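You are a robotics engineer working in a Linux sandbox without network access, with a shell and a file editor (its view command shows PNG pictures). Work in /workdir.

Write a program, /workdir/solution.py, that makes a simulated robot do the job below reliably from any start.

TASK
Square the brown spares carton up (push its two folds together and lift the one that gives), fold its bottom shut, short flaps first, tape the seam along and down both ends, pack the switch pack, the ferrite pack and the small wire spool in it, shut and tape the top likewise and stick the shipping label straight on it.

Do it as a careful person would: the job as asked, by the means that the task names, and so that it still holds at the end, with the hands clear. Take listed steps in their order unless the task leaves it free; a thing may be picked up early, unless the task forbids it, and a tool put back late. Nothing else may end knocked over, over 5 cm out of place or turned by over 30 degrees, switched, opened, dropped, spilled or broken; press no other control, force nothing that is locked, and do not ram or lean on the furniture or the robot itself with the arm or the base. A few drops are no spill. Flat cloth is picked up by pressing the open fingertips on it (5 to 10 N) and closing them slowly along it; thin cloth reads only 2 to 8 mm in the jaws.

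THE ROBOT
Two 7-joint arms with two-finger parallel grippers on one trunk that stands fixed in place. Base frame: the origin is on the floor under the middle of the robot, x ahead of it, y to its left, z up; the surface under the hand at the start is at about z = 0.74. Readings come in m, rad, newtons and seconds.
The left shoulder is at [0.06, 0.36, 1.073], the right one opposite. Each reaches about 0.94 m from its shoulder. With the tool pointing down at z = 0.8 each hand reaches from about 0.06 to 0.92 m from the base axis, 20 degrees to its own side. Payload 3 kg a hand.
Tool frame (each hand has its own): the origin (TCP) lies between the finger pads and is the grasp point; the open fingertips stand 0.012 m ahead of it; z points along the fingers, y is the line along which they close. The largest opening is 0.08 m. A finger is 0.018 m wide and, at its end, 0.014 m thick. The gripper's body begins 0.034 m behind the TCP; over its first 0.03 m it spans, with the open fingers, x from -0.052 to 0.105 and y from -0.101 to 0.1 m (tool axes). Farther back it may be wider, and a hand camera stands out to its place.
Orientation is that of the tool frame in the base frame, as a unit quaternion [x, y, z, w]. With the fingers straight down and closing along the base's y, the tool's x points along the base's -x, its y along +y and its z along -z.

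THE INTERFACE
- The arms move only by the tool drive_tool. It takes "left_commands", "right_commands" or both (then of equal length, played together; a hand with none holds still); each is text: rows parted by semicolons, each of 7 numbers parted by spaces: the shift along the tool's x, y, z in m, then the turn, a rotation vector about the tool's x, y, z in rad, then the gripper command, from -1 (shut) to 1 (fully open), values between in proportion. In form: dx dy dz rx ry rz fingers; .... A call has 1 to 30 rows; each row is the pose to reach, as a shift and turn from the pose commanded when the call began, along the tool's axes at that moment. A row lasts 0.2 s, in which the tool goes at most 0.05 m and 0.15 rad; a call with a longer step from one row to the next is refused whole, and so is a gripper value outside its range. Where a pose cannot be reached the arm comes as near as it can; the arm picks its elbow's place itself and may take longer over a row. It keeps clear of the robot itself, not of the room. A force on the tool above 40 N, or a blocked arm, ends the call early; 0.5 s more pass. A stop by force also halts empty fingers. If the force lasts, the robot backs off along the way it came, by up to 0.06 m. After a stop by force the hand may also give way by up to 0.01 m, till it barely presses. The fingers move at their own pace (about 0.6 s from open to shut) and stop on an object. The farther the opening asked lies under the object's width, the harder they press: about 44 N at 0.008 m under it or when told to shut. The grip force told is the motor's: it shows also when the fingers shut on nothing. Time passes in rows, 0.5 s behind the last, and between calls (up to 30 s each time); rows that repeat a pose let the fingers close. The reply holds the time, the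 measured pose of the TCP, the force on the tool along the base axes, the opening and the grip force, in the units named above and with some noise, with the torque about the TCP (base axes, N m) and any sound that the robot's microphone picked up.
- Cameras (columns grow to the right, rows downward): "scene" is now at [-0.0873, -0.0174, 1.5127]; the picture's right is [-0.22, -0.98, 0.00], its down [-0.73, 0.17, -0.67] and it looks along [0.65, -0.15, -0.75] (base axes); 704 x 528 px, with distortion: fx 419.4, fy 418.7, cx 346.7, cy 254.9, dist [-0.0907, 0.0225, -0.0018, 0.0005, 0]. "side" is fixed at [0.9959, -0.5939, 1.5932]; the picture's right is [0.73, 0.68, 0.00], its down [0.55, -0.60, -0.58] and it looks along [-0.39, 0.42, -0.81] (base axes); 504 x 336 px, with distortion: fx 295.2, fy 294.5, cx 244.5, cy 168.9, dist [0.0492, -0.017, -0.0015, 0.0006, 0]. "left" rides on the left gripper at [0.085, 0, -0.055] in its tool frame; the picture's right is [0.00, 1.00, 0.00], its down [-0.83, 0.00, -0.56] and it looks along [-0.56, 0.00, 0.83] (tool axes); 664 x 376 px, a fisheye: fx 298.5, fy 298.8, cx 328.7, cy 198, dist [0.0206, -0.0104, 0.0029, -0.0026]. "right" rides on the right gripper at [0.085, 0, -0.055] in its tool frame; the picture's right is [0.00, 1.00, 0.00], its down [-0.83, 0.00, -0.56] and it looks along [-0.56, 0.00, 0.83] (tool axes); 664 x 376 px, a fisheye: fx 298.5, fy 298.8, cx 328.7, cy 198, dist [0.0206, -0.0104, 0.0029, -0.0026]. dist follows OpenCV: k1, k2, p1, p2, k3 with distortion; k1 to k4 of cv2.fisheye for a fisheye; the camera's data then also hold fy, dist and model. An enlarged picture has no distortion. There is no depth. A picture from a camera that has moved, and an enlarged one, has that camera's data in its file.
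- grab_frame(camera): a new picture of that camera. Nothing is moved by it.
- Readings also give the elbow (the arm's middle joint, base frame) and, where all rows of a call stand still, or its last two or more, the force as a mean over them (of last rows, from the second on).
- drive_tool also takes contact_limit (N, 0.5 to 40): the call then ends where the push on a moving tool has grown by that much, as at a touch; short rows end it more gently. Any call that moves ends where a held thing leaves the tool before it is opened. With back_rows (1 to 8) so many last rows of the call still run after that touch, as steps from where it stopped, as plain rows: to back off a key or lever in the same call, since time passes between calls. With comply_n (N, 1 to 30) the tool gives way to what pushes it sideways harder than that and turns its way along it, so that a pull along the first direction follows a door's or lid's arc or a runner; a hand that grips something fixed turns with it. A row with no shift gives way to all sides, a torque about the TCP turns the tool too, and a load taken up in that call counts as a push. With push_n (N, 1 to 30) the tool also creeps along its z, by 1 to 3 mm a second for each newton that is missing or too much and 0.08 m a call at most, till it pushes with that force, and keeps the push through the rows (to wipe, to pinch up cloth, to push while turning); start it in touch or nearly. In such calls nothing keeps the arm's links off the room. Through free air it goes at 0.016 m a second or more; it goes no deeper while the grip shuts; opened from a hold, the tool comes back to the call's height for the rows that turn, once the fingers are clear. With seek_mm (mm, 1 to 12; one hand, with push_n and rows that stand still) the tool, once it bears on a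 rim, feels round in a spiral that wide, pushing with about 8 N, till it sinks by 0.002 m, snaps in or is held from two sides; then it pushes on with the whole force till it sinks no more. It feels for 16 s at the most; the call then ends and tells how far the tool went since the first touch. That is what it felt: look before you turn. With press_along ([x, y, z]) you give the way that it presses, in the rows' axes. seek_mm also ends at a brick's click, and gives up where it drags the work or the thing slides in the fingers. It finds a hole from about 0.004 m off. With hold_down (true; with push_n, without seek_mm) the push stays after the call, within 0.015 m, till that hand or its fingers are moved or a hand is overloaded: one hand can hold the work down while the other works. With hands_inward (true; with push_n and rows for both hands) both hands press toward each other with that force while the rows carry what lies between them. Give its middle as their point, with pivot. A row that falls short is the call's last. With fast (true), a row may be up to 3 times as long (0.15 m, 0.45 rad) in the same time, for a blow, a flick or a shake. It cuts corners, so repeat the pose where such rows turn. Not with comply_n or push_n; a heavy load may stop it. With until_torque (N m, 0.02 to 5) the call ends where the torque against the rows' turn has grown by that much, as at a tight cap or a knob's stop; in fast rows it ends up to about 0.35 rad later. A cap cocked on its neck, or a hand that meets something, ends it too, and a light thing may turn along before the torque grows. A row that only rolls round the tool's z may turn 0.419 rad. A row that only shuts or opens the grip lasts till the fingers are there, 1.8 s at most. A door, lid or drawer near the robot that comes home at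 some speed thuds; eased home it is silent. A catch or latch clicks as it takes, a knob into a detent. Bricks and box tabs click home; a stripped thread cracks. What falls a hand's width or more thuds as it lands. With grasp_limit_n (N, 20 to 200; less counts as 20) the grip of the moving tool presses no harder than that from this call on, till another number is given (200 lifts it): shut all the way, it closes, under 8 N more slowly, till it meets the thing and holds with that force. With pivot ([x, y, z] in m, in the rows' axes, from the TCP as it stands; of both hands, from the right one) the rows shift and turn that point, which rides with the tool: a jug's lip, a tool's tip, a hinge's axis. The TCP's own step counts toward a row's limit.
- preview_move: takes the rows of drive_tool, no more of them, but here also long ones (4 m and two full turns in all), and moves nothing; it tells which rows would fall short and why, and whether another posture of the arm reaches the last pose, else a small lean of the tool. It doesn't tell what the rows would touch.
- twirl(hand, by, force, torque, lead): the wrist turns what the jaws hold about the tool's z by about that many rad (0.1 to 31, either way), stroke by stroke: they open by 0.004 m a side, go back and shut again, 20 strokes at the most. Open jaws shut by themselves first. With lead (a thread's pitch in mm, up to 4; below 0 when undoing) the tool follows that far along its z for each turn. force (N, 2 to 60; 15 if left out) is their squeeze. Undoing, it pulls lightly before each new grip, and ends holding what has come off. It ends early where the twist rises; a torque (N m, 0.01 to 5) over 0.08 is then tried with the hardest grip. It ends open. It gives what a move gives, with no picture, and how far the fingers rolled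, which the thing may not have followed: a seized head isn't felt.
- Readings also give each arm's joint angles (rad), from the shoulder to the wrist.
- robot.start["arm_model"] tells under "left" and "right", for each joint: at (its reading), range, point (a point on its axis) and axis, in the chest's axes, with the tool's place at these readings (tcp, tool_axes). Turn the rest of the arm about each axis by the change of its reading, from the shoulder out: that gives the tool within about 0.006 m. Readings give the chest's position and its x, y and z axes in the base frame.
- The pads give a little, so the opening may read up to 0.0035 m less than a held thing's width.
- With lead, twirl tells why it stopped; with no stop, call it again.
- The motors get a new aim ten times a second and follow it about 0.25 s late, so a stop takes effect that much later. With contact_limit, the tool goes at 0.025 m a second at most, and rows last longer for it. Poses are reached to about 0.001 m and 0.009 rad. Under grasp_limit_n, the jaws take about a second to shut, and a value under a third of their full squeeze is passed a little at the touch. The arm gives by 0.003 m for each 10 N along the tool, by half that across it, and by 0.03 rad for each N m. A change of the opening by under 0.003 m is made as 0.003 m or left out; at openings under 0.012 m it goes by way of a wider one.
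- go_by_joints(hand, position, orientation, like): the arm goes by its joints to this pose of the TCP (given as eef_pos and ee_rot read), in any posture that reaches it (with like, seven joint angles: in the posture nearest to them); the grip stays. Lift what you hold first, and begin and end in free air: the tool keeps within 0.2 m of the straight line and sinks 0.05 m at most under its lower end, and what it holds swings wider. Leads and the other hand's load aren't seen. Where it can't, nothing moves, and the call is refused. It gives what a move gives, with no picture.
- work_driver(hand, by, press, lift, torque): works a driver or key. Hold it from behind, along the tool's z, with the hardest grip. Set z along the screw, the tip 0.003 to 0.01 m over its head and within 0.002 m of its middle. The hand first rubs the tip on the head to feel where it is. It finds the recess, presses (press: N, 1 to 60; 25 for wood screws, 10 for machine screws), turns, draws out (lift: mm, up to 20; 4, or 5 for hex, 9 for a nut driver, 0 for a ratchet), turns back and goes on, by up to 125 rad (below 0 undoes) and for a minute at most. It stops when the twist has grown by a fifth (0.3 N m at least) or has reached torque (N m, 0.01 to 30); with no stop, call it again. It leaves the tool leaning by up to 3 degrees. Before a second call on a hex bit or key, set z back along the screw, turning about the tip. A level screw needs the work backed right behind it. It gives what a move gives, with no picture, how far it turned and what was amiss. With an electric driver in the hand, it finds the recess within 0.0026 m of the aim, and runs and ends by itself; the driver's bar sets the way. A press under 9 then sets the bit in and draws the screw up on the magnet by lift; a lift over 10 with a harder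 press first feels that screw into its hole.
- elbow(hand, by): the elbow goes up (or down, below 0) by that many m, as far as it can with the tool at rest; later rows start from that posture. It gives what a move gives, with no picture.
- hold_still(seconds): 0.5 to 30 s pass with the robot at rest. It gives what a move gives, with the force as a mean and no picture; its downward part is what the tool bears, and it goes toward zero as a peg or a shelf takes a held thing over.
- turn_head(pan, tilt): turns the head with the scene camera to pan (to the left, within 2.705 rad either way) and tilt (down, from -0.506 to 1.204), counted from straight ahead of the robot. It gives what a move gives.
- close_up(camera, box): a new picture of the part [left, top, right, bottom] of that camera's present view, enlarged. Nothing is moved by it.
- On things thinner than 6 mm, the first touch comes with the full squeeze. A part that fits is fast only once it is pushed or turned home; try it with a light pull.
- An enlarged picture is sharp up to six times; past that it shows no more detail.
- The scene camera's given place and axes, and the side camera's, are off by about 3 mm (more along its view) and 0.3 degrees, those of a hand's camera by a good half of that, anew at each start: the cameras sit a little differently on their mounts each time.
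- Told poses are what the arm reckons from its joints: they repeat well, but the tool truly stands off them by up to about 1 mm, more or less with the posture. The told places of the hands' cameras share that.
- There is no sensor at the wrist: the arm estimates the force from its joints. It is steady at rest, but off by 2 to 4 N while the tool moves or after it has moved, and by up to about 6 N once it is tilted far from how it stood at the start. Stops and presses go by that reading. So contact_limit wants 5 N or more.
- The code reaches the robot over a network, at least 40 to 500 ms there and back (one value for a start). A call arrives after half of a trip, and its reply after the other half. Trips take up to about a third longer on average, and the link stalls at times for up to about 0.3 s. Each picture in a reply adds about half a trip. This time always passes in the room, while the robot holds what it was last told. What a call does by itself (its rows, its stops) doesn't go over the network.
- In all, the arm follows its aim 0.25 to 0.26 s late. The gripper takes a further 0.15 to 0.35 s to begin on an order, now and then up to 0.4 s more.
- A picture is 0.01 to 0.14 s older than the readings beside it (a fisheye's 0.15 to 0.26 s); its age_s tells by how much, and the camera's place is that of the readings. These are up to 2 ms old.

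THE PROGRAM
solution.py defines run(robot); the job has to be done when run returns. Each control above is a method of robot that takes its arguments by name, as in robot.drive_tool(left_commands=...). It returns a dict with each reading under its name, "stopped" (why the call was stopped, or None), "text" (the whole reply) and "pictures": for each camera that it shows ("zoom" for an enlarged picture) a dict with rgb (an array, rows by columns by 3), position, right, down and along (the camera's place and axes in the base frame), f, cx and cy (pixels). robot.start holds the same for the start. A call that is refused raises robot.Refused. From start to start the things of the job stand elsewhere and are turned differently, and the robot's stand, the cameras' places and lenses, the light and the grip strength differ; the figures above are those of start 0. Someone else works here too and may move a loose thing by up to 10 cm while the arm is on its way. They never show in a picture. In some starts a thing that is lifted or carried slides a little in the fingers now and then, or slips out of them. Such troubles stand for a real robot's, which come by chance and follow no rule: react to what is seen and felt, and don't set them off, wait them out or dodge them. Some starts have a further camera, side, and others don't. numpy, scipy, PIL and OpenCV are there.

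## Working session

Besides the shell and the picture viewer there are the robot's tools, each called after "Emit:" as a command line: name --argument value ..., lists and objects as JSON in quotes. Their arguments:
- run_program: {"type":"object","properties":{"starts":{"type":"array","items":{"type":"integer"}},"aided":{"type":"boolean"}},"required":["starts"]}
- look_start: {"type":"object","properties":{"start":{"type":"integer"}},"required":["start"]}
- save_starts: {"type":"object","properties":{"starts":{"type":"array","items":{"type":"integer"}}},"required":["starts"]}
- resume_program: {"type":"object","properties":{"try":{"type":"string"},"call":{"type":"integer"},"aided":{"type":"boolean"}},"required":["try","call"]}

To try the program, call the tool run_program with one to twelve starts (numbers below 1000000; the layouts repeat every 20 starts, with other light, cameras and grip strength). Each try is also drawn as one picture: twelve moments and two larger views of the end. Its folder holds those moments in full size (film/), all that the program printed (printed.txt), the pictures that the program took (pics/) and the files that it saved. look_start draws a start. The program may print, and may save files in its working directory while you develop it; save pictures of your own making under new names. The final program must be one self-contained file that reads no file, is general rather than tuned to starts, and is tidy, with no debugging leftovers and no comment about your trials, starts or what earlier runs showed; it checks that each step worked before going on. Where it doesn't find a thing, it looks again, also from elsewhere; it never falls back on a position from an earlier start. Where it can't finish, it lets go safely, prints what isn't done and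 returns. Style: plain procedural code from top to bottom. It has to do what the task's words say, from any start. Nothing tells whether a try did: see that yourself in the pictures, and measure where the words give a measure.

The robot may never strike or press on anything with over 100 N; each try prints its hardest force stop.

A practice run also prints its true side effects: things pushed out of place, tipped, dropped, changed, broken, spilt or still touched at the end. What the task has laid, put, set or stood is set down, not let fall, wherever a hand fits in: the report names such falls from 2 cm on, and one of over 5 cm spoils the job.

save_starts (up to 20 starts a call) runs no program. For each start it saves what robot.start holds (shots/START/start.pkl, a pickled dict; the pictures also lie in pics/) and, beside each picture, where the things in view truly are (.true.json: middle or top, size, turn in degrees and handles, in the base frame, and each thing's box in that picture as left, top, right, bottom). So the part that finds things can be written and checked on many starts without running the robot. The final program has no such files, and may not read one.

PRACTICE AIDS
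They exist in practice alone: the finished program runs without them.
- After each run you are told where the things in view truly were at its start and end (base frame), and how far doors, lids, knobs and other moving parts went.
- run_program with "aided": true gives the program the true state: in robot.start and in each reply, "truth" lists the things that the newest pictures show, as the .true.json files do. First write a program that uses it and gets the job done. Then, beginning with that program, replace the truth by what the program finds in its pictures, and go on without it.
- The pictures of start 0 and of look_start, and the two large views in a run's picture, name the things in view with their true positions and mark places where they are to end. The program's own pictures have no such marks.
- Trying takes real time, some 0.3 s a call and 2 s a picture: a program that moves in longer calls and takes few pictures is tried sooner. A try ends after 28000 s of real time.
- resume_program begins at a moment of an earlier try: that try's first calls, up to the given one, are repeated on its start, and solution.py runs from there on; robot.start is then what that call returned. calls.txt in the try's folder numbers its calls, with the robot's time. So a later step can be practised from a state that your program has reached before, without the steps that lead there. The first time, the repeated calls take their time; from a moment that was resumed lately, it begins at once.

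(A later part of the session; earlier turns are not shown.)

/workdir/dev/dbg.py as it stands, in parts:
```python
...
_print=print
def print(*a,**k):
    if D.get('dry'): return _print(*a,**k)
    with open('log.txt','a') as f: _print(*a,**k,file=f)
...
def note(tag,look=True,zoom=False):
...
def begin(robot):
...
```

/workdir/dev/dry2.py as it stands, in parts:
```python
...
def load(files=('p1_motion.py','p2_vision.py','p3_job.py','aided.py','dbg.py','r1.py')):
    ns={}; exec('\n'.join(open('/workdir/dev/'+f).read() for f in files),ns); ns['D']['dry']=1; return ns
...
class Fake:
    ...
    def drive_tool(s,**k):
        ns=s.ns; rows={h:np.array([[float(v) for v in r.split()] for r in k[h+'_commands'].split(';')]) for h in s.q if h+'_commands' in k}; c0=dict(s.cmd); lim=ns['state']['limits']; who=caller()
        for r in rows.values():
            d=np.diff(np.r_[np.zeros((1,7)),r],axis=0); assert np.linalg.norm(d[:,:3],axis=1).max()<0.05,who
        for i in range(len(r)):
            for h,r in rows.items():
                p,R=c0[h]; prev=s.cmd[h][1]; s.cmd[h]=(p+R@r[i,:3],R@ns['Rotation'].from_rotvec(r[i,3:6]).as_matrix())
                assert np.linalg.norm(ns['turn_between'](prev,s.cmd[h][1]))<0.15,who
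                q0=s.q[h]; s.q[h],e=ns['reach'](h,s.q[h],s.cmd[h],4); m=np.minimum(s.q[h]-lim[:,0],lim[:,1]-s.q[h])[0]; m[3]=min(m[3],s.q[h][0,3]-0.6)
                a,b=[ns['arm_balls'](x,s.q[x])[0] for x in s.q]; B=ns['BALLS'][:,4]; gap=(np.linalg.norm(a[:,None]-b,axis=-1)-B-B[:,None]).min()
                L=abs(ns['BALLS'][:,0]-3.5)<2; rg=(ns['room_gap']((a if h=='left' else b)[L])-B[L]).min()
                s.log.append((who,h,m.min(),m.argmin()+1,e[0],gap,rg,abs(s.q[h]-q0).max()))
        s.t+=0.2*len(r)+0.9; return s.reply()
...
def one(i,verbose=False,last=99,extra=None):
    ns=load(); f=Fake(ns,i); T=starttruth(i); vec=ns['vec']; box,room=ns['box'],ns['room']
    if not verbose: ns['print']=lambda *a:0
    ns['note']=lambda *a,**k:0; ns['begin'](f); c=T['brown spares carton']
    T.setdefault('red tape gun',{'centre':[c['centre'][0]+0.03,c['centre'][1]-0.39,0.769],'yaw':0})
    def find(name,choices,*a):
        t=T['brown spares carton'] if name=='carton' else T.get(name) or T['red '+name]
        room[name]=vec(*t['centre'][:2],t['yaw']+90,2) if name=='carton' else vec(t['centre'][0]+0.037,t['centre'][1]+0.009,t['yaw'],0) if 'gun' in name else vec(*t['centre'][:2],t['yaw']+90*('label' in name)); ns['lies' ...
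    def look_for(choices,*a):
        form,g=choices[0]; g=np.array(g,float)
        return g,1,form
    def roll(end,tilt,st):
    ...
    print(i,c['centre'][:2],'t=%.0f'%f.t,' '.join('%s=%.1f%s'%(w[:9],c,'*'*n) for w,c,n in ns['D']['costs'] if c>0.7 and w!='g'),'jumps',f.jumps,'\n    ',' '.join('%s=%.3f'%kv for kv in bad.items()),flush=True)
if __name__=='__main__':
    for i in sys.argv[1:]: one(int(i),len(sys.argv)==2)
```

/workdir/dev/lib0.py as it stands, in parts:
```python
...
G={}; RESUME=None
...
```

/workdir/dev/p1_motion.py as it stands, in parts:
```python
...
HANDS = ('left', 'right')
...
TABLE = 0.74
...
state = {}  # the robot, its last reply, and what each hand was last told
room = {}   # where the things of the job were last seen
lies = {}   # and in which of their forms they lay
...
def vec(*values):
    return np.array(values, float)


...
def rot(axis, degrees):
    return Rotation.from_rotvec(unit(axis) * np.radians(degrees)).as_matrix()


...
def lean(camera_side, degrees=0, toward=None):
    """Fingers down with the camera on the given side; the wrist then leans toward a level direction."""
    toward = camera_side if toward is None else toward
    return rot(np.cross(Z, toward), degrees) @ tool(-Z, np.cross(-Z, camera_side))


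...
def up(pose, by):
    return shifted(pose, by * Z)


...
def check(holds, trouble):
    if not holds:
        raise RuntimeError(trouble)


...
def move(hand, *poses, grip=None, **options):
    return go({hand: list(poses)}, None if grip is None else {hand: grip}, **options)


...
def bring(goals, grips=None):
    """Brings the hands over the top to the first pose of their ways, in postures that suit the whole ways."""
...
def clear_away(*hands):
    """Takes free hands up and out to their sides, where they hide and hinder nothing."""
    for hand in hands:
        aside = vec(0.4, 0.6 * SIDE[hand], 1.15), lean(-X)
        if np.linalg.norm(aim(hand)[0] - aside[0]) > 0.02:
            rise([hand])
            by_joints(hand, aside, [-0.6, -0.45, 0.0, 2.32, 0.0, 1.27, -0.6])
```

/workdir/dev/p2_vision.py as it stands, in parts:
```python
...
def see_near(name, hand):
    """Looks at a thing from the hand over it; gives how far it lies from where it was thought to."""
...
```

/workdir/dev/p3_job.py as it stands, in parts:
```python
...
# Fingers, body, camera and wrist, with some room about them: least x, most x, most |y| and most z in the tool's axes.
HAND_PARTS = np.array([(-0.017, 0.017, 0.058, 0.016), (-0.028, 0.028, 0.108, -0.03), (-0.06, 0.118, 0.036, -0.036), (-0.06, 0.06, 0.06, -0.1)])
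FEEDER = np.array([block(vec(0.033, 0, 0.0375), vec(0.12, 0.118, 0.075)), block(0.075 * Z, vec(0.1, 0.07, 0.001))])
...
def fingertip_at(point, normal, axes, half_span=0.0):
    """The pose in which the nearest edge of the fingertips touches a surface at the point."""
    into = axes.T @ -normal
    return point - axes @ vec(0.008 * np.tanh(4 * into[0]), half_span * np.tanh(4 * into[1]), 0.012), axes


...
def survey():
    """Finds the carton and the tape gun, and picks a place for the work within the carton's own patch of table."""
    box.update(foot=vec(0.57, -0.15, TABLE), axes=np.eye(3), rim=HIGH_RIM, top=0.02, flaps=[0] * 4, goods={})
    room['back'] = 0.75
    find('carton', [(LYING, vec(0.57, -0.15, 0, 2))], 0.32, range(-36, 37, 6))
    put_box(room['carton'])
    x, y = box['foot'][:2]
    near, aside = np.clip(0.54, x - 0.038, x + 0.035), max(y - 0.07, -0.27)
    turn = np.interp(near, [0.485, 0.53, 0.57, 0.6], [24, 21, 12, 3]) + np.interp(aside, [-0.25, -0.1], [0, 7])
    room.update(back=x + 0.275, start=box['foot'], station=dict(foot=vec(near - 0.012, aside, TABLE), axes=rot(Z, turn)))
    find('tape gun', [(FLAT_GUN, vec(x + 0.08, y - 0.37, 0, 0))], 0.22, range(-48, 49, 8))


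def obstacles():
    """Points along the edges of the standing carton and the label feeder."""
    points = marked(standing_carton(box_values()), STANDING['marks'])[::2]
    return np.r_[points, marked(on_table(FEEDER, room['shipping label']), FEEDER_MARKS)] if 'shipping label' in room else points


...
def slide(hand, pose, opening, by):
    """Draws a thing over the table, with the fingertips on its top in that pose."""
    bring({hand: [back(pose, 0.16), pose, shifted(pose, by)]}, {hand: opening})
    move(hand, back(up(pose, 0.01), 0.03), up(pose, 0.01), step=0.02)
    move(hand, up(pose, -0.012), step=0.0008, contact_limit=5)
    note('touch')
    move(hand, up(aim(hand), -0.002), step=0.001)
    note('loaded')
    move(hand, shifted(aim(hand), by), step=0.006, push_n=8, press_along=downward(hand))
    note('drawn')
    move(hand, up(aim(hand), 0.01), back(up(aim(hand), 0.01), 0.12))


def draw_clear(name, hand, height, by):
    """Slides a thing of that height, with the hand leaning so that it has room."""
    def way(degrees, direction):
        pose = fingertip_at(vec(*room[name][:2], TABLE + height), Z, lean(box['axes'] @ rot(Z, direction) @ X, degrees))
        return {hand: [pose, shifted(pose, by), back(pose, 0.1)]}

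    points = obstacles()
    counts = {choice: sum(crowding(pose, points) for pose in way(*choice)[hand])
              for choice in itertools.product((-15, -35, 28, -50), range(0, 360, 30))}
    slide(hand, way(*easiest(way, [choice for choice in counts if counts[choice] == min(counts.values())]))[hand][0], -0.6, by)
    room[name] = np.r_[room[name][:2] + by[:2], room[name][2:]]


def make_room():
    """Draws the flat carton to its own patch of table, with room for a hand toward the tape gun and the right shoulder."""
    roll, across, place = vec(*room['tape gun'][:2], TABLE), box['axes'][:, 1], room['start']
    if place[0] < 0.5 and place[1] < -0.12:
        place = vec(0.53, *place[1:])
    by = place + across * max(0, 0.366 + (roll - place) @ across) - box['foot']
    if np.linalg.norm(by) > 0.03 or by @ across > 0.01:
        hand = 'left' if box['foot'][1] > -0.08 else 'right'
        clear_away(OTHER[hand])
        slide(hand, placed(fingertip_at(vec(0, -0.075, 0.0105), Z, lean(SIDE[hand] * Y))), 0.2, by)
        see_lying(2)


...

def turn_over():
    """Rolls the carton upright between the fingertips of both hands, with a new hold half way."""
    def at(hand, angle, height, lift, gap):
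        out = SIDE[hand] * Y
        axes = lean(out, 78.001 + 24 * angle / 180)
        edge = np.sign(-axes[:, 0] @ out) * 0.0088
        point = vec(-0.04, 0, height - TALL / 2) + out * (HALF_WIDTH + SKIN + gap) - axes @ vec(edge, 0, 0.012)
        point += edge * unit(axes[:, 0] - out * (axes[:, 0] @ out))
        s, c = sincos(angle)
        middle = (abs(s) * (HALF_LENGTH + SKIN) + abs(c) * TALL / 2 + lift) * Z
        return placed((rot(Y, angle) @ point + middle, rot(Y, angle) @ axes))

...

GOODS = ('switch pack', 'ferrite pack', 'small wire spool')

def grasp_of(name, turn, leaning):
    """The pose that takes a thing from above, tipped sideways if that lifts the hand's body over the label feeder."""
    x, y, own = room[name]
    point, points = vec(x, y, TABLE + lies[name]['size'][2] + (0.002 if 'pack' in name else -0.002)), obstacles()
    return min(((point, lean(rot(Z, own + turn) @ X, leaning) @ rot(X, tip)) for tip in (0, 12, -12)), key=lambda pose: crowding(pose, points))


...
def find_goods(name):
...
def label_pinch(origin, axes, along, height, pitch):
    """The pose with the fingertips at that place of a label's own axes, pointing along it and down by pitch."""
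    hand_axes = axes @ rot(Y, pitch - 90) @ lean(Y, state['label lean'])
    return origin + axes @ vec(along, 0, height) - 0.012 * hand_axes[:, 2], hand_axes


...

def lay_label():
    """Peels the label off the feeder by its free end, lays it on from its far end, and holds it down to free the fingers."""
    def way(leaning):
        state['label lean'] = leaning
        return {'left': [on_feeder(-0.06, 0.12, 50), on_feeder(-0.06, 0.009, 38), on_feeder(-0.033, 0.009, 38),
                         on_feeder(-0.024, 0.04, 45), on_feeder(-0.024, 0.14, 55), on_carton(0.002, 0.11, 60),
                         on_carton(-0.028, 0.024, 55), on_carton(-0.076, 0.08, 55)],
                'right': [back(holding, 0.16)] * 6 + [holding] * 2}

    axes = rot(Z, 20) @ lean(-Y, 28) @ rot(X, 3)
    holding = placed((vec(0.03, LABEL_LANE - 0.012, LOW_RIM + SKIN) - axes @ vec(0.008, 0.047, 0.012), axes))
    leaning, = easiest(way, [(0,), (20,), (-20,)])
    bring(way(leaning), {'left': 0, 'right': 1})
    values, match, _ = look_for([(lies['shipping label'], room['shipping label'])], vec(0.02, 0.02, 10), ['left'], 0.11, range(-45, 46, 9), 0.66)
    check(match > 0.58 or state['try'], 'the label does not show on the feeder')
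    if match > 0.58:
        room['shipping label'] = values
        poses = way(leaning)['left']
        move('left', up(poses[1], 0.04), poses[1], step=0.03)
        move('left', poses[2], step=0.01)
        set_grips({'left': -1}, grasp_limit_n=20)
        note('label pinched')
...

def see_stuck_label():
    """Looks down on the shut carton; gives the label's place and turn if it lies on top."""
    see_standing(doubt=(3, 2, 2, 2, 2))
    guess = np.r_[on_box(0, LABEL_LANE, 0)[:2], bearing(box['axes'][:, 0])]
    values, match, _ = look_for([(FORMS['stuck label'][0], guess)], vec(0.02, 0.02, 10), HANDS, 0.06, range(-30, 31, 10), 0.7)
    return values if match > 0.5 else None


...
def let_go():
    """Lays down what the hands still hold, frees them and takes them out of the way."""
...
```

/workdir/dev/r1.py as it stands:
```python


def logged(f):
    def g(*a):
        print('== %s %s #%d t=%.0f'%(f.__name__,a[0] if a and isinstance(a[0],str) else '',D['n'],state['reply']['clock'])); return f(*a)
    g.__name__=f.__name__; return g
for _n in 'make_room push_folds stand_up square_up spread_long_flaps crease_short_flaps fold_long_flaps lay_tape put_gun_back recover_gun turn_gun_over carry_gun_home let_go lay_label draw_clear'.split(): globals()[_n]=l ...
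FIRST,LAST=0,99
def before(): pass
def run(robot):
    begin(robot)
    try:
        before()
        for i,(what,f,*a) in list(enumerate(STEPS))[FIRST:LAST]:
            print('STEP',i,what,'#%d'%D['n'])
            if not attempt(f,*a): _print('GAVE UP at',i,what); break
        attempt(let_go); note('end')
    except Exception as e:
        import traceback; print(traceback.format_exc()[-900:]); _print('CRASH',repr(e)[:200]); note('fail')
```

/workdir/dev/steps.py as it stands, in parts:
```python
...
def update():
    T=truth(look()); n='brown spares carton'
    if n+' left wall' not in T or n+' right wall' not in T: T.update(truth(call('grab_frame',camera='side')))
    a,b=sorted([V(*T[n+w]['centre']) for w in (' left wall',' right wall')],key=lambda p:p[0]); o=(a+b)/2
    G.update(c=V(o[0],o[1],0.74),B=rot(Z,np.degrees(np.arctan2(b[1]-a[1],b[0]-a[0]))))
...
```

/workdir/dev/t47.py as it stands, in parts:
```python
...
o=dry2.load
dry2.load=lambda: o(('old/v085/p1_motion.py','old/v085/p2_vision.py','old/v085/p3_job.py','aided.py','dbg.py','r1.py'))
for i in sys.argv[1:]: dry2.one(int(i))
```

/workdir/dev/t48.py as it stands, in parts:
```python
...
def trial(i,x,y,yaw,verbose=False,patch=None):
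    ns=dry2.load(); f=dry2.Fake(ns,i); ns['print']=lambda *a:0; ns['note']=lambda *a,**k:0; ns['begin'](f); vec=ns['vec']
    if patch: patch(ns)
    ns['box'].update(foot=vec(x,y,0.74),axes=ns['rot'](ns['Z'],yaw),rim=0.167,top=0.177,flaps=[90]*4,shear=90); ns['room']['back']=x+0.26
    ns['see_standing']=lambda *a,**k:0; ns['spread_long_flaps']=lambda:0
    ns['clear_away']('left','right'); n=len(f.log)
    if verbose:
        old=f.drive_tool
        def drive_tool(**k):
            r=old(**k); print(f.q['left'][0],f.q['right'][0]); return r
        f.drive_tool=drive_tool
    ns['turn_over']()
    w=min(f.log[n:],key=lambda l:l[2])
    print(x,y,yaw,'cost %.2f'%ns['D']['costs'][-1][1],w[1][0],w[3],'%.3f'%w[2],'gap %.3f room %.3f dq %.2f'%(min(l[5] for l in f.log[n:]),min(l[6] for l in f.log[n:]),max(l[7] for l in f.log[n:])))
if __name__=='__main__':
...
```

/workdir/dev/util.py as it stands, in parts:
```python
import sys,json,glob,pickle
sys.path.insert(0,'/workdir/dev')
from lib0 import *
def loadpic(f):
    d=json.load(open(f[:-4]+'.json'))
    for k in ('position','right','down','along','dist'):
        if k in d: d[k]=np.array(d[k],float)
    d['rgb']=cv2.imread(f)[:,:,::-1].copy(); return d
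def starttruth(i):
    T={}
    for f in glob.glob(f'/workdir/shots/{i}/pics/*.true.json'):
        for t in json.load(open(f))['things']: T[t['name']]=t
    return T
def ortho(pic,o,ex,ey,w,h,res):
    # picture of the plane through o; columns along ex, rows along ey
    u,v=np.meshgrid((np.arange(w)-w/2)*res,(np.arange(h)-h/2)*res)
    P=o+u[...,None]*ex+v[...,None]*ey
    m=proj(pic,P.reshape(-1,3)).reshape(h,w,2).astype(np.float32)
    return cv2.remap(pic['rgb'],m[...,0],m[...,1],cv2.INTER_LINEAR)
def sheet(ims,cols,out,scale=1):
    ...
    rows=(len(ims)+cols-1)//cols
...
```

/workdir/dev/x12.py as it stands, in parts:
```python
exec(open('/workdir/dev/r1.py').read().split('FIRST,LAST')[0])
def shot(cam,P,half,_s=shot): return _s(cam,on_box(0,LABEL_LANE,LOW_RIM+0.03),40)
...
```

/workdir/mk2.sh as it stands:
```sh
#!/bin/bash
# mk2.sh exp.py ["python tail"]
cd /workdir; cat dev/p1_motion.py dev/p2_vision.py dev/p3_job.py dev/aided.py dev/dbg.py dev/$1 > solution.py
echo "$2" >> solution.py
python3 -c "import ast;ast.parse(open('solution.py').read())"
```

```bash
cd /workdir/dev; export OMP_NUM_THREADS=1; cat > t49.py <<'E'
from t48 import *
src=open('p3_job.py').read(); a=src.index('def turn_over'); b=src.index('GOODS =')
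def mk(expr):
    def patch(ns): exec(src[a:b].replace('78.001 + 24 * angle / 180',expr),ns)
    return patch
for expr in sys.argv[1:]:
    print(expr)
    for c in ((0.475,-0.132,28),(0.475,-0.132,31),(0.497,-0.27,24),(0.497,-0.27,27),(0.62,-0.11,8),(0.62,-0.27,0)): trial(8,*c,patch=mk(expr))
E
python3 t49.py "70.001+40*angle/180" "np.interp(angle,[0,90,180],[70,90.001,102])" > /tmp/d1.txt & python3 t49.py "64.001+52*angle/180" "78.001+24*angle/180" > /tmp/d2.txt; wait; cat /tmp/d1.txt /tmp/d2.txt
```

```text
70.001+40*angle/180
0.475 -0.132 28 cost 4.36 l 5 0.008 gap 0.211 room 0.080 dq 0.20
0.475 -0.132 31 cost 12.25 l 5 -0.095 gap 0.211 room 0.071 dq 0.20
0.497 -0.27 24 cost 6.85 l 5 -0.025 gap 0.176 room 0.092 dq 0.19
0.497 -0.27 27 cost 15.81 l 5 -0.128 gap 0.168 room 0.082 dq 0.19
0.62 -0.11 8 cost 0.01 l 4 0.384 gap 0.211 room 0.086 dq 0.18
0.62 -0.27 0 cost 0.01 l 4 0.413 gap 0.211 room 0.057 dq 0.18
np.interp(angle,[0,90,180],[70,90.001,102])
0.475 -0.132 28 cost 4.10 l 5 0.011 gap 0.240 room 0.080 dq 0.18
0.475 -0.132 31 cost 11.64 l 5 -0.090 gap 0.240 room 0.071 dq 0.19
0.497 -0.27 24 cost 4.61 l 5 0.005 gap 0.169 room 0.092 dq 0.18
0.497 -0.27 27 cost 13.29 l 5 -0.107 gap 0.158 room 0.082 dq 0.18
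0.62 -0.11 8 cost 0.01 l 4 0.384 gap 0.240 room 0.067 dq 0.18
0.62 -0.27 0 cost 0.01 l 4 0.413 gap 0.240 room 0.040 dq 0.17
64.001+52*angle/180
0.475 -0.132 28 cost 7.42 l 5 -0.043 gap 0.188 room 0.080 dq 0.23
0.475 -0.132 31 cost 15.92 l 5 -0.125 gap 0.188 room 0.071 dq 0.23
0.497 -0.27 24 cost 15.05 l 5 -0.119 gap 0.166 room 0.092 dq 0.19
0.497 -0.27 27 cost 27.38 l 5 -0.218 gap 0.143 room 0.082 dq 0.23
0.62 -0.11 8 cost 0.01 l 4 0.391 gap 0.188 room 0.090 dq 0.18
0.62 -0.27 0 cost 0.01 l 4 0.422 gap 0.188 room 0.066 dq 0.20
78.001+24*angle/180
0.475 -0.132 28 cost 3.63 l 5 0.029 gap 0.240 room 0.079 dq 0.20
0.475 -0.132 31 cost 11.39 l 5 -0.082 gap 0.240 room 0.070 dq 0.19
0.497 -0.27 24 cost 6.11 l 5 -0.013 gap 0.184 room 0.093 dq 0.41
0.497 -0.27 27 cost 14.78 l 5 -0.117 gap 0.173 room 0.081 dq 0.17
0.62 -0.11 8 cost 0.01 l 4 0.373 gap 0.240 room 0.066 dq 0.18
0.62 -0.27 0 cost 0.01 l 4 0.401 gap 0.240 room 0.040 dq 0.18
```

```bash
cd /workdir; export OMP_NUM_THREADS=1; python3 - <<'E'
import sys; sys.path.insert(0,'dev'); from ed import *
sub(3,("turn = np.interp(near, [0.485, 0.53, 0.57, 0.6], [24, 21, 12, 3]) + np.interp(aside, [-0.25, -0.1], [0, 7])","turn = min(28, np.interp(near, [0.485, 0.53, 0.57, 0.6], [24, 21, 12, 3]) + np.interp(aside, [-0.25, -0.1], [0, 7]))"),
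("(-0.028, 0.028, 0.108, -0.03), (-0.06, 0.118, 0.036, -0.036), (-0.06, 0.06, 0.06, -0.1)","(-0.028, 0.028, 0.108, -0.032), (-0.06, 0.118, 0.03, -0.046), (-0.06, 0.06, 0.06, -0.1)"))
E
cd dev; cat > t50.py <<'E'
# label step alone, over stations
import dry2,sys,numpy as np
from util import starttruth
np.set_printoptions(precision=2,suppress=True,linewidth=170)
src=open('p3_job.py').read(); a=src.index('def lay_label'); b=src.index('def see_stuck_label')
def trial(i,subs,verbose=False):
    ns=dry2.load(); f=dry2.Fake(ns,i); ns['print']=lambda *a:0; ns['note']=lambda *a,**k:0; ns['begin'](f); vec=ns['vec']; T=starttruth(i); c=T['brown spares carton']; room=ns['room']
    s=src[a:b]
    for x,y in subs: assert x in s; s=s.replace(x,y)
    exec(s,ns)
    def find(name,*a): room[name]=vec(*c['centre'][:2],c['yaw']+90,2)
    ns['find']=find; ns['survey'](); ns['box'].update(room['station'],rim=0.091,top=0.101,flaps=[90]*4,shear=90)
    t=T['shipping label']; room['shipping label']=vec(*t['centre'][:2],t['yaw']+90); ns['lies']['shipping label']=0
    ns['look_for']=lambda ch,*a:(ch[0][1],1,0)
    ns['clear_away']('left','right'); n=len(f.log); worst=[1]
    old=f.drive_tool
    def drive_tool(**k):
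        r=old(**k); A,Bb=[ns['arm_balls'](x,f.q[x])[0] for x in f.q]; B=ns['BALLS']; G=(np.linalg.norm(A[:,None]-Bb,axis=-1)-B[:,4]-B[:,4,None]); p,q=np.unravel_index(G.argmin(),G.shape)
        if G.min()<worst[0]: worst[:]=G.min(),B[p,:4],B[q,:4]
        return r
    f.drive_tool=drive_tool
    ns['lay_label']()
    w=min(f.log[n:],key=lambda l:l[2])
    print(' ',i,'lean',ns['state']['label lean'],'cost %.2f'%ns['D']['costs'][-1][1],w[1][0],w[3],'%.3f'%w[2],'gap %.3f'%min(l[5] for l in f.log[n:]),worst[1:])
if __name__=='__main__':
    for ax in sys.argv[1:]:
        print(ax)
        for i in (1,3,8,9,19,13,5): trial(i,[('rot(Z, 20) @ lean(-Y, 28) @ rot(X, 3)',ax)])
E
python3 t50.py "rot(Z, 20) @ lean(-Y, 28) @ rot(X, 3)" "rot(Z, 40) @ lean(-Y, 28) @ rot(X, 3)" > /tmp/d1.txt & python3 t50.py "rot(Z, 0) @ lean(-Y, 28) @ rot(X, 3)" "rot(Z, 20) @ lean(-Y, 28) @ rot(X, -3)" > /tmp/d2.txt; wait; cat /tmp/d1.txt /tmp/d2.txt
```

```text
rot(Z, 20) @ lean(-Y, 28) @ rot(X, 3)
rot(Z, 0) @ lean(-Y, 28) @ rot(X, 3)Traceback (most recent call last):
  File "/workdir/dev/t50.py", line 28, in <module>
    for i in (1,3,8,9,19,13,5): trial(i,[('rot(Z, 20) @ lean(-Y, 28) @ rot(X, 3)',ax)])
                                ~~~~~^^^^^^^^^^^^^^^^^^^^^^^^^^^^^^^^^^^^^^^^^^^^^^^^^^
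  File "/workdir/dev/t50.py", line 15, in trial
    ns['clear_away']('left','right'); n=len(f.log); worst=[1]
    ~~~~~~~~~~~~~~~~^^^^^^^^^^^^^^^^
  File "<string>", line 397, in clear_away
  File "<string>", line 378, in rise
  File "<string>", line 172, in go
  File "<string>", line 137, in play
  File "<string>", line 1637, in call
  File "<string>", line 1634, in keep
  File "<string>", line 1632, in form_name
IndexError: list index out of range
Traceback (most recent call last):
  File "/workdir/dev/t50.py", line 28, in <module>
    for i in (1,3,8,9,19,13,5): trial(i,[('rot(Z, 20) @ lean(-Y, 28) @ rot(X, 3)',ax)])
                                ~~~~~^^^^^^^^^^^^^^^^^^^^^^^^^^^^^^^^^^^^^^^^^^^^^^^^^^
  File "/workdir/dev/t50.py", line 15, in trial
    ns['clear_away']('left','right'); n=len(f.log); worst=[1]
    ~~~~~~~~~~~~~~~~^^^^^^^^^^^^^^^^
  File "<string>", line 397, in clear_away
  File "<string>", line 378, in rise
  File "<string>", line 172, in go
  File "<string>", line 137, in play
  File "<string>", line 1637, in call
  File "<string>", line 1634, in keep
  File "<string>", line 1632, in form_name
IndexError: list index out of range
```

```bash
cd /workdir/dev; export OMP_NUM_THREADS=1; sed -i "s/ns\['lies'\]\['shipping label'\]=0/ns['lies']['shipping label']=ns['FORMS']['shipping label'][0]/" t50.py
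python3 t50.py "rot(Z, 20) @ lean(-Y, 28) @ rot(X, 3)" "rot(Z, 40) @ lean(-Y, 28) @ rot(X, 3)" > /tmp/d1.txt & python3 t50.py "rot(Z, 0) @ lean(-Y, 28) @ rot(X, 3)" "rot(Z, 20) @ lean(-Y, 32) @ rot(X, 3)" > /tmp/d2.txt; wait; cat /tmp/d1.txt /tmp/d2.txt
```

```text
rot(Z, 20) @ lean(-Y, 28) @ rot(X, 3)
  1 lean 0 cost 0.72 l 4 0.275 gap 0.017 [array([ 7.   ,  0.   ,  0.048, -0.07 ]), array([ 7.  ,  0.  ,  0.08, -0.07])]
  3 lean 0 cost 0.73 l 2 0.262 gap 0.010 [array([ 4.  ,  0.  ,  0.08, -0.13]), array([ 3.  ,  0.  ,  0.  , -0.06])]
  8 lean 20 cost 0.75 l 2 0.148 gap 0.038 [array([ 7.   ,  0.   ,  0.048, -0.07 ]), array([ 7.  ,  0.  ,  0.08, -0.07])]
  9 lean 0 cost 0.74 l 4 0.253 gap 0.017 [array([ 7.   ,  0.   ,  0.048, -0.07 ]), array([ 7.  ,  0.  ,  0.08, -0.07])]
  19 lean 0 cost 0.72 l 4 0.256 gap 0.011 [array([ 4.  ,  0.  ,  0.08, -0.13]), array([ 3.  ,  0.  ,  0.  , -0.06])]
  13 lean 20 cost 0.56 l 5 0.179 gap 0.038 [array([ 7.   ,  0.   ,  0.048, -0.07 ]), array([ 7.  ,  0.  ,  0.08, -0.07])]
  5 lean 20 cost 0.41 l 5 0.206 gap 0.036 [array([ 7.  ,  0.  ,  0.08, -0.07]), array([4.  , 0.  , 0.06, 0.  ])]
rot(Z, 40) @ lean(-Y, 28) @ rot(X, 3)
  1 lean 0 cost 0.41 l 4 0.275 gap 0.027 [array([4.  , 0.  , 0.08, 0.  ]), array([ 4.  ,  0.  ,  0.  , -0.21])]
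  3 lean 0 cost 0.44 l 4 0.273 gap 0.020 [array([4.  , 0.  , 0.08, 0.  ]), array([ 4.  ,  0.  ,  0.  , -0.21])]
  8 lean 20 cost 0.87 l 2 0.148 gap 0.030 [array([ 7.  ,  0.  ,  0.08, -0.07]), array([ 7.   , -0.036,  0.   , -0.068])]
  9 lean 0 cost 0.52 l 4 0.272 gap 0.026 [array([4.  , 0.  , 0.08, 0.  ]), array([ 4.  ,  0.  ,  0.  , -0.21])]
  19 lean 0 cost 0.49 l 4 0.252 gap 0.021 [array([4.  , 0.  , 0.08, 0.  ]), array([ 4.  ,  0.  ,  0.  , -0.21])]
  13 lean 20 cost 0.57 l 5 0.174 gap 0.030 [array([ 7.  ,  0.  ,  0.08, -0.07]), array([ 7.   , -0.036,  0.   , -0.068])]
  5 lean 0 cost 0.41 l 4 0.320 gap 0.027 [array([ 7.  ,  0.  ,  0.08, -0.07]), array([ 7.  ,  0.  ,  0.08, -0.07])]
rot(Z, 0) @ lean(-Y, 28) @ rot(X, 3)
  1 lean 20 cost 0.93 l 5 0.121 gap 0.024 [array([ 7.   ,  0.   ,  0.048, -0.07 ]), array([ 7.  ,  0.  ,  0.08, -0.07])]
  3 lean 0 cost 1.41 l 2 0.263 gap 0.004 [array([ 7.   ,  0.   ,  0.048, -0.07 ]), array([ 7.  ,  0.  ,  0.08, -0.07])]
  8 lean 20 cost 1.05 l 2 0.149 gap 0.024 [array([ 7.   ,  0.   ,  0.048, -0.07 ]), array([ 7.  ,  0.  ,  0.08, -0.07])]
  9 lean 0 cost 1.37 l 4 0.253 gap 0.004 [array([ 7.   ,  0.   ,  0.048, -0.07 ]), array([ 7.  ,  0.  ,  0.08, -0.07])]
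  19 lean 0 cost 1.41 l 4 0.256 gap 0.004 [array([ 7.   ,  0.   ,  0.048, -0.07 ]), array([ 7.  ,  0.  ,  0.08, -0.07])]
  13 lean 20 cost 0.85 l 5 0.179 gap 0.024 [array([ 7.   ,  0.   ,  0.048, -0.07 ]), array([ 7.  ,  0.  ,  0.08, -0.07])]
  5 lean 20 cost 0.66 l 5 0.211 gap 0.024 [array([ 7.   ,  0.   ,  0.048, -0.07 ]), array([ 7.  ,  0.  ,  0.08, -0.07])]
rot(Z, 20) @ lean(-Y, 32) @ rot(X, 3)
  1 lean 0 cost 0.37 l 4 0.274 gap 0.024 [array([ 7.   ,  0.   ,  0.048, -0.07 ]), array([ 7.  ,  0.  ,  0.08, -0.07])]
  3 lean 0 cost 0.40 l 4 0.273 gap 0.024 [array([ 7.   ,  0.   ,  0.048, -0.07 ]), array([ 7.  ,  0.  ,  0.08, -0.07])]
  8 lean 20 cost 0.69 l 2 0.148 gap 0.043 [array([ 7.  ,  0.  ,  0.08, -0.07]), array([ 7.   , -0.036,  0.   , -0.068])]
  9 lean 0 cost 0.40 l 4 0.253 gap 0.024 [array([ 7.   ,  0.   ,  0.048, -0.07 ]), array([ 7.  ,  0.  ,  0.08, -0.07])]
  19 lean 0 cost 0.45 l 4 0.252 gap 0.024 [array([ 7.   ,  0.   ,  0.048, -0.07 ]), array([ 7.  ,  0.  ,  0.08, -0.07])]
  13 lean 20 cost 0.40 l 5 0.175 gap 0.043 [array([ 7.  ,  0.  ,  0.08, -0.07]), array([ 7.   , -0.036,  0.   , -0.068])]
  5 lean 0 cost 0.39 l 4 0.321 gap 0.024 [array([ 7.   ,  0.   ,  0.048, -0.07 ]), array([ 7.  ,  0.  ,  0.08, -0.07])]
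```

```bash
cd /workdir; export OMP_NUM_THREADS=1; python3 - <<'E'
import sys; sys.path.insert(0,'dev'); from ed import *
sub(3,("rot(Z, 20) @ lean(-Y, 28) @ rot(X, 3)","rot(Z, 30) @ lean(-Y, 31) @ rot(X, 3)"))
E
cat > dev/x13.py <<'E'
exec(open('/workdir/dev/r1.py').read().split('FIRST,LAST')[0])
def run(robot):
    begin(robot); state['try']=0
    try:
        survey(); clear_away(*HANDS)
        for name,deg,direction,by in (('small wire spool',28,180,(0,0.03)),('small wire spool',-50,-90,(0,0.03)),('small wire spool',-35,0,(-0.03,0)),('small wire spool',-15,-90,(0,0.03)),('switch pack',28,180,(-0.03,0)),('switch pack',-50,0,(0.0,-0.03))):
            clear_away(*HANDS); find_goods(name); bring({'left':[up(grasp_of(name,0,0),0.12)]},{'left':1}); see_near(name,'left'); a=vec(*D['T'][name]['centre'])
            pose=fingertip_at(vec(*room[name][:2],TABLE+lies[name]['size'][2]),Z,lean(rot(Z,direction)@X,deg))
            try: slide('left',pose,-0.6,vec(*by,0))
            except RuntimeError as e: _print('TROUBLE',str(e)[:100]); let_go()
            clear_away('left'); find_goods(name); _print(name,deg,by,vec(*D['T'][name]['centre'])-a,D['T'][name]['tilt'])
    except Exception as e:
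        import traceback; print(traceback.format_exc()[-900:]); _print('CRASH',repr(e)[:200])
E
./mk2.sh x13.py
```

```text
(no output)
```

Emit:
run_program --starts '[12,16]' --aided true

```text
start 12: the program ran to its end; ended at 226 s after 113 calls; force stops 0; side effects: none; picture: runs/086_start12/film.png
truly, at the start (base frame, m): brown spares carton middle [0.669, -0.155, 0.742], turned -84.0 degrees; switch pack middle [0.562, 0.087, 0.757], turned 10.0 degrees; brown spares carton inside top [0.629, -0.159, 0.818], turned -84.0 degrees; ferrite pack middle [0.691, 0.113, 0.756], turned 161.0 degrees; small wire spool middle [0.618, 0.224, 0.756], turned 91.0 degrees; shipping label middle [0.771, 0.24, 0.815], turned -97.0 degrees; brown spares carton back bottom flap middle [0.6, -0.312, 0.751], turned to 0.0 degrees (shut 90.0, open 0.0); brown spares carton right bottom flap middle [0.607, -0.347, 0.744], turned to -0.0 degrees (shut 90.0, open 0.0); brown spares carton back wall middle [0.684, -0.304, 0.751], turned to 178.0 degrees (shut 90.0, open 0.0); brown spares carton front bottom flap middle [0.585, -0.163, 0.742], turned to 0.0 degrees (shut 90.0, open 0.0); brown spares carton left bottom flap middle [0.586, -0.128, 0.748], turned to 0.0 degrees (shut 90.0, open 0.0); brown spares carton right wall middle [0.687, -0.339, 0.744], turned to 2.0 degrees (shut 90.0, open 0.0); brown spares carton left wall middle [0.665, -0.12, 0.748], turned to 2.0 degrees (shut 90.0, open 0.0); brown spares carton back top flap middle [0.767, -0.296, 0.751], turned to 0.0 degrees (shut 90.0, open 0.0); brown spares carton front top flap middle [0.752, -0.147, 0.742], turned to 0.0 degrees (shut 90.0, open 0.0); brown spares carton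 left top flap middle [0.745, -0.112, 0.748], turned to 0.0 degrees (shut 90.0, open 0.0)
truly, at the end (base frame, m): brown spares carton middle [0.669, -0.155, 0.742], turned -84.0 degrees; switch pack middle [0.587, 0.017, 0.757], turned 13.0 degrees; brown spares carton inside top [0.629, -0.159, 0.818], turned -84.0 degrees; ferrite pack middle [0.691, 0.113, 0.756], turned 161.0 degrees; small wire spool middle [0.587, 0.283, 0.756], turned 92.0 degrees; shipping label middle [0.771, 0.24, 0.815], turned -97.0 degrees
truly, parts that move: brown spares carton back bottom flap turns from 90 (shut) to 0 (open) degrees: 0 at the start, 0 to 0 on the way, 0 at the end; brown spares carton right bottom flap turns from 90 (shut) to 0 (open) degrees: -0 at the start, -0 to -0 on the way, -0 at the end; brown spares carton back wall turns from 90 (shut) to 0 (open) degrees: 178 at the start, 178 to 178 on the way, 178 at the end; brown spares carton front bottom flap turns from 90 (shut) to 0 (open) degrees: 0 at the start, 0 to 0 on the way, 0 at the end; brown spares carton left bottom flap turns from 90 (shut) to 0 (open) degrees: 0 at the start, 0 to 0 on the way, 0 at the end; brown spares carton right wall turns from 90 (shut) to 0 (open) degrees: 2 at the start, 2 to 2 on the way, 2 at the end; brown spares carton left wall turns from 90 (shut) to 0 (open) degrees: 2 at the start, 2 to 2 on the way, 2 at the end; brown spares carton back top flap turns from 90 (shut) to 0 (open) degrees: 0 at the start, 0 to 0 on the way, 0 at the end
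small wire spool 28 (0, 0.03) [0.    0.029 0.   ] 0
small wire spool -50 (0, 0.03) [0.    0.001 0.   ] 0
small wire spool -35 (-0.03, 0) [-0.031  0.     0.   ] 0
small wire spool -15 (0, 0.03) [0.    0.029 0.   ] 0
switch pack 28 (-0.03, 0) [ 0.025 -0.069  0.   ] 0
switch pack -50 (0.0, -0.03) [ 0.    -0.001  0.   ] 0

start 16: the program ran to its end; ended at 221 s after 113 calls; force stops 0; side effects: none; picture: runs/086_start16/film.png
truly, at the start (base frame, m): brown spares carton middle [0.479, -0.062, 0.742], turned -93.0 degrees; switch pack middle [0.417, 0.214, 0.757], turned -89.0 degrees; brown spares carton inside top [0.44, -0.06, 0.818], turned -93.0 degrees; ferrite pack middle [0.513, 0.177, 0.756], turned -108.0 degrees; small wire spool middle [0.454, 0.323, 0.756], turned 88.0 degrees; shipping label middle [0.605, 0.289, 0.815], turned -95.0 degrees; label feeder middle [0.638, 0.286, 0.777], turned -95.0 degrees; carton leaflet middle [0.88, -0.137, 0.873], turned -86.0 degrees; brown spares carton front top flap middle [0.563, -0.066, 0.742], turned to 0.0 degrees (shut 90.0, open 0.0); brown spares carton left top flap middle [0.561, -0.031, 0.748], turned to 0.0 degrees (shut 90.0, open 0.0); brown spares carton back top flap middle [0.555, -0.216, 0.751], turned to 0.0 degrees (shut 90.0, open 0.0); brown spares carton left wall middle [0.481, -0.027, 0.748], turned to 2.0 degrees (shut 90.0, open 0.0); brown spares carton back wall middle [0.472, -0.211, 0.751], turned to 178.0 degrees (shut 90.0, open 0.0); brown spares carton left bottom flap middle [0.401, -0.022, 0.748], turned to 0.0 degrees (shut 90.0, open 0.0); brown spares carton front bottom flap middle [0.396, -0.057, 0.742], turned to 0.0 degrees (shut 90.0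, open 0.0); brown spares carton back bottom flap middle [0.388, -0.207, 0.751], turned to 0.0 degrees (shut 90.0, open 0.0)
truly, at the end (base frame, m): brown spares carton middle [0.479, -0.062, 0.742], turned -93.0 degrees; switch pack middle [0.417, 0.214, 0.757], turned -89.0 degrees; brown spares carton inside top [0.44, -0.06, 0.818], turned -93.0 degrees; ferrite pack middle [0.513, 0.177, 0.756], turned -108.0 degrees; small wire spool middle [0.455, 0.352, 0.756], turned 88.0 degrees; shipping label middle [0.605, 0.289, 0.815], turned -95.0 degrees; red tape gun middle [0.55, -0.449, 0.769], turned 13.0 degrees
truly, parts that move: brown spares carton front top flap turns from 90 (shut) to 0 (open) degrees: 0 at the start, 0 to 0 on the way, 0 at the end; brown spares carton left top flap turns from 90 (shut) to 0 (open) degrees: 0 at the start, 0 to 0 on the way, 0 at the end; brown spares carton back top flap turns from 90 (shut) to 0 (open) degrees: 0 at the start, 0 to 0 on the way, 0 at the end; brown spares carton left wall turns from 90 (shut) to 0 (open) degrees: 2 at the start, 2 to 2 on the way, 2 at the end; brown spares carton back wall turns from 90 (shut) to 0 (open) degrees: 178 at the start, 178 to 178 on the way, 178 at the end; brown spares carton left bottom flap turns from 90 (shut) to 0 (open) degrees: 0 at the start, 0 to 0 on the way, 0 at the end; brown spares carton front bottom flap turns from 90 (shut) to 0 (open) degrees: 0 at the start, 0 to 0 on the way, 0 at the end; brown spares carton back bottom flap turns from 90 (shut) to 0 (open) degrees: 0 at the start, 0 to 0 on the way, 0 at the end
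TROUBLE a move ended early (out of reach)
small wire spool 28 (0, 0.03) [0. 0. 0.] 0
small wire spool -50 (0, 0.03) [0. 0. 0.] 0
TROUBLE a move ended early (out of reach)
small wire spool -35 (-0.03, 0) [0. 0. 0.] 0
small wire spool -15 (0, 0.03) [0.001 0.029 0.   ] 0
TROUBLE a move ended early (out of reach)
switch pack 28 (-0.03, 0) [0. 0. 0.] 0
TROUBLE a move ended early (out of reach)
switch pack -50 (0.0, -0.03) [0. 0. 0.] 0
```

```bash
cd /workdir; grep -h "touch\|loaded\|drawn\|>>\|plan" runs/086_start12/log.txt | cut -c1-130; echo; grep -h ">>\|plan" runs/086_start16/log.txt | cut -c1-200 | head
```

```text
#18 touch t=36 L [0.6226 0.2242 0.7871] [-1.7 -0.5  1.3] w0.0162 R [ 0.4003 -0.6003  1.1501] [-0.1 -0.4 -0.1] w0.0801 ([0.669, -0.
#20 loaded t=38 L [0.6227 0.2242 0.7871] [-1.9 -0.8  6. ] w0.0162 R [ 0.4002 -0.6004  1.1501] [-0.1 -0.3 -0.1] w0.0801 ([0.669, -0
#22 drawn t=40 L [0.623  0.253  0.7869] [-1.1 -4.3  6. ] w0.0162 R [ 0.4002 -0.6005  1.15  ] [-0.3 -0.3  0.1] w0.0801 ([0.669, -0.
#37 touch t=74 L [0.6209 0.2577 0.7862] [-0.2  3.1  3. ] w0.0162 R [ 0.4004 -0.6003  1.1501] [-0.8 -0.4  0.1] w0.0801 ([0.669, -0.
#39 loaded t=76 L [0.6211 0.2577 0.7862] [0.3 1.9 6.1] w0.0162 R [ 0.4002 -0.6004  1.1501] [-0.7 -0.4  0.1] w0.0801 ([0.669, -0.15
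#41 drawn t=78 L [0.6208 0.2871 0.7832] [0.5 0.1 2.7] w0.0162 R [ 0.4004 -0.6003  1.15  ] [-0.5 -0.5  0.1] w0.0801 ([0.669, -0.155
#56 touch t=114 L [0.6192 0.2545 0.787 ] [-2.7  0.7  1.8] w0.0162 R [ 0.4004 -0.6002  1.1499] [ 0.1 -1.1  1.2] w0.0801 ([0.669, -0
#58 loaded t=116 L [0.6199 0.2541 0.787 ] [-2.5  0.1  5.4] w0.0162 R [ 0.4003 -0.6003  1.15  ] [ 0.  -1.2  1.3] w0.0801 ([0.669, -
#60 drawn t=118 L [0.5911 0.2537 0.787 ] [1.9 1.2 8.4] w0.0162 R [ 0.4003 -0.6003  1.1499] [ 0.1 -1.1  1.2] w0.0801 ([0.669, -0.15
#73 touch t=152 L [0.5903 0.2513 0.7858] [-0.1  0.6  2.2] w0.0165 R [ 0.4004 -0.6003  1.1499] [-0.2 -0.2  1.1] w0.0801 ([0.669, -0
#75 loaded t=154 L [0.5908 0.2514 0.7858] [-0.9  0.5  6.6] w0.0165 R [ 0.4002 -0.6003  1.15  ] [-0.1 -0.2  1.1] w0.0801 ([0.669, -
#77 drawn t=156 L [0.5912 0.2804 0.7855] [ 1.1 -2.3  6.7] w0.0162 R [ 0.4003 -0.6003  1.1499] [-0.3 -0.1  1.7] w0.0801 ([0.669, -0
#90 touch t=188 L [0.5651 0.0872 0.7766] [-0.9  0.1  2.4] w0.0162 R [ 0.4004 -0.6003  1.1499] [ 1.  -1.4 -0.1] w0.0801 ([0.669, -0
#92 loaded t=189 L [0.565  0.0872 0.775 ] [-0.9  0.8  2.4] w0.0162 R [ 0.4004 -0.6002  1.1499] [ 1.  -1.4 -0.1] w0.0801 ([0.669, -
#94 drawn t=192 L [0.5344 0.0875 0.7635] [-1.3  0.5  1.9] w0.0162 R [ 0.4004 -0.6003  1.1499] [ 0.9 -1.4 -0.3] w0.0801 ([0.669, -0
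#105 touch t=214 L [0.5856 0.0181 0.7882] [-0.5  0.2  2.6] w0.0165 R [ 0.4004 -0.6002  1.1499] [ 0.8 -1.  -0.5] w0.0801 ([0.669, -
#107 loaded t=216 L [0.5859 0.0184 0.7879] [-0.8  2.1  7.5] w0.0165 R [ 0.4003 -0.6002  1.15  ] [ 0.7 -1.  -0.5] w0.0801 ([0.669, 
#109 drawn t=218 L [ 0.5861 -0.0123  0.7875] [-0.7  0.6  8.4] w0.0165 R [ 0.4002 -0.6002  1.15  ] [ 0.9 -0.8 -0.3] w0.0801 ([0.669

  plan slide 7.56 {'l': array([-0.72, -1.09,  0.7 ,  2.63,  0.82,  1.05, -0.46])}
   >>#15 ['left hand out of reach, approached as far as the arm can: row 6 (row 6: joint 4 at its end (1 is at the shoulder); short by 0.024 m and 0.0 rad)']
   >>#20 ["left hand out of reach, approached as far as the arm can: row 2 (row 2: the arm would meet the robot's body; short by 0.007 m and 0.0 rad)"]
  plan slide 13.23 {'l': array([-2.3 ,  1.  ,  2.59,  2.7 , -0.9 ,  0.91, -2.34])}
   >>#52 ["left hand out of reach, approached as far as the arm can: row 4 (row 4: the arm would meet the robot's body; short by 0.028 m and 0.0 rad)"]
  plan slide 7.48 {'l': array([-0.72, -1.09,  0.7 ,  2.63,  0.82,  1.05, -0.46])}
   >>#87 ['left hand out of reach, approached as far as the arm can: row 6 (row 6: joint 2, 4 at its end (1 is at the shoulder); short by 0.017 m and 0.0 rad)']
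  plan slide 20.43 {'l': array([ 0.5 , -0.96, -0.38,  2.86, -1.  ,  0.48, -2.27])}
   >>#103 ['left hand out of reach, approached as far as the arm can: row 3 (row 3: joint 4 at its end (1 is at the shoulder); short by 0.009 m and 0.0 rad)']
   >>#108 ["left hand out of reach, approached as far as the arm can: row 1 (row 1: the arm would meet the robot's body; short by 0.006 m and 0.0 rad)"]
```

```bash
cd /workdir; export OMP_NUM_THREADS=1; python3 - <<'E'
import sys; sys.path.insert(0,'dev'); from ed import *
sub(3,("(-15, -35, 28, -50)","(-15, -35, 28)"),
("""    move(hand, up(pose, -0.012), step=0.0008, contact_limit=5)
    note('touch')
""","""    check(move(hand, up(pose, -0.012), step=0.0008, contact_limit=5)['stopped'], 'there is nothing under the fingers')
"""),("    note('loaded')\n",""))
E
grep -h -A6 "== make_room" runs/08[15]*/log.txt | grep -v "see#" | cut -c1-150 | head -12; ./mk2.sh r1.py
```

```text
== make_room  #6 t=7
== push_folds  #17 t=32
== stand_up  #31 t=59
  plan? stand_up 0.02 
--
== make_room  #6 t=7
== push_folds  #17 t=32
== stand_up  #31 t=60
  plan? stand_up 1.91 
--
== make_room  #6 t=6
== push_folds  #17 t=28
```

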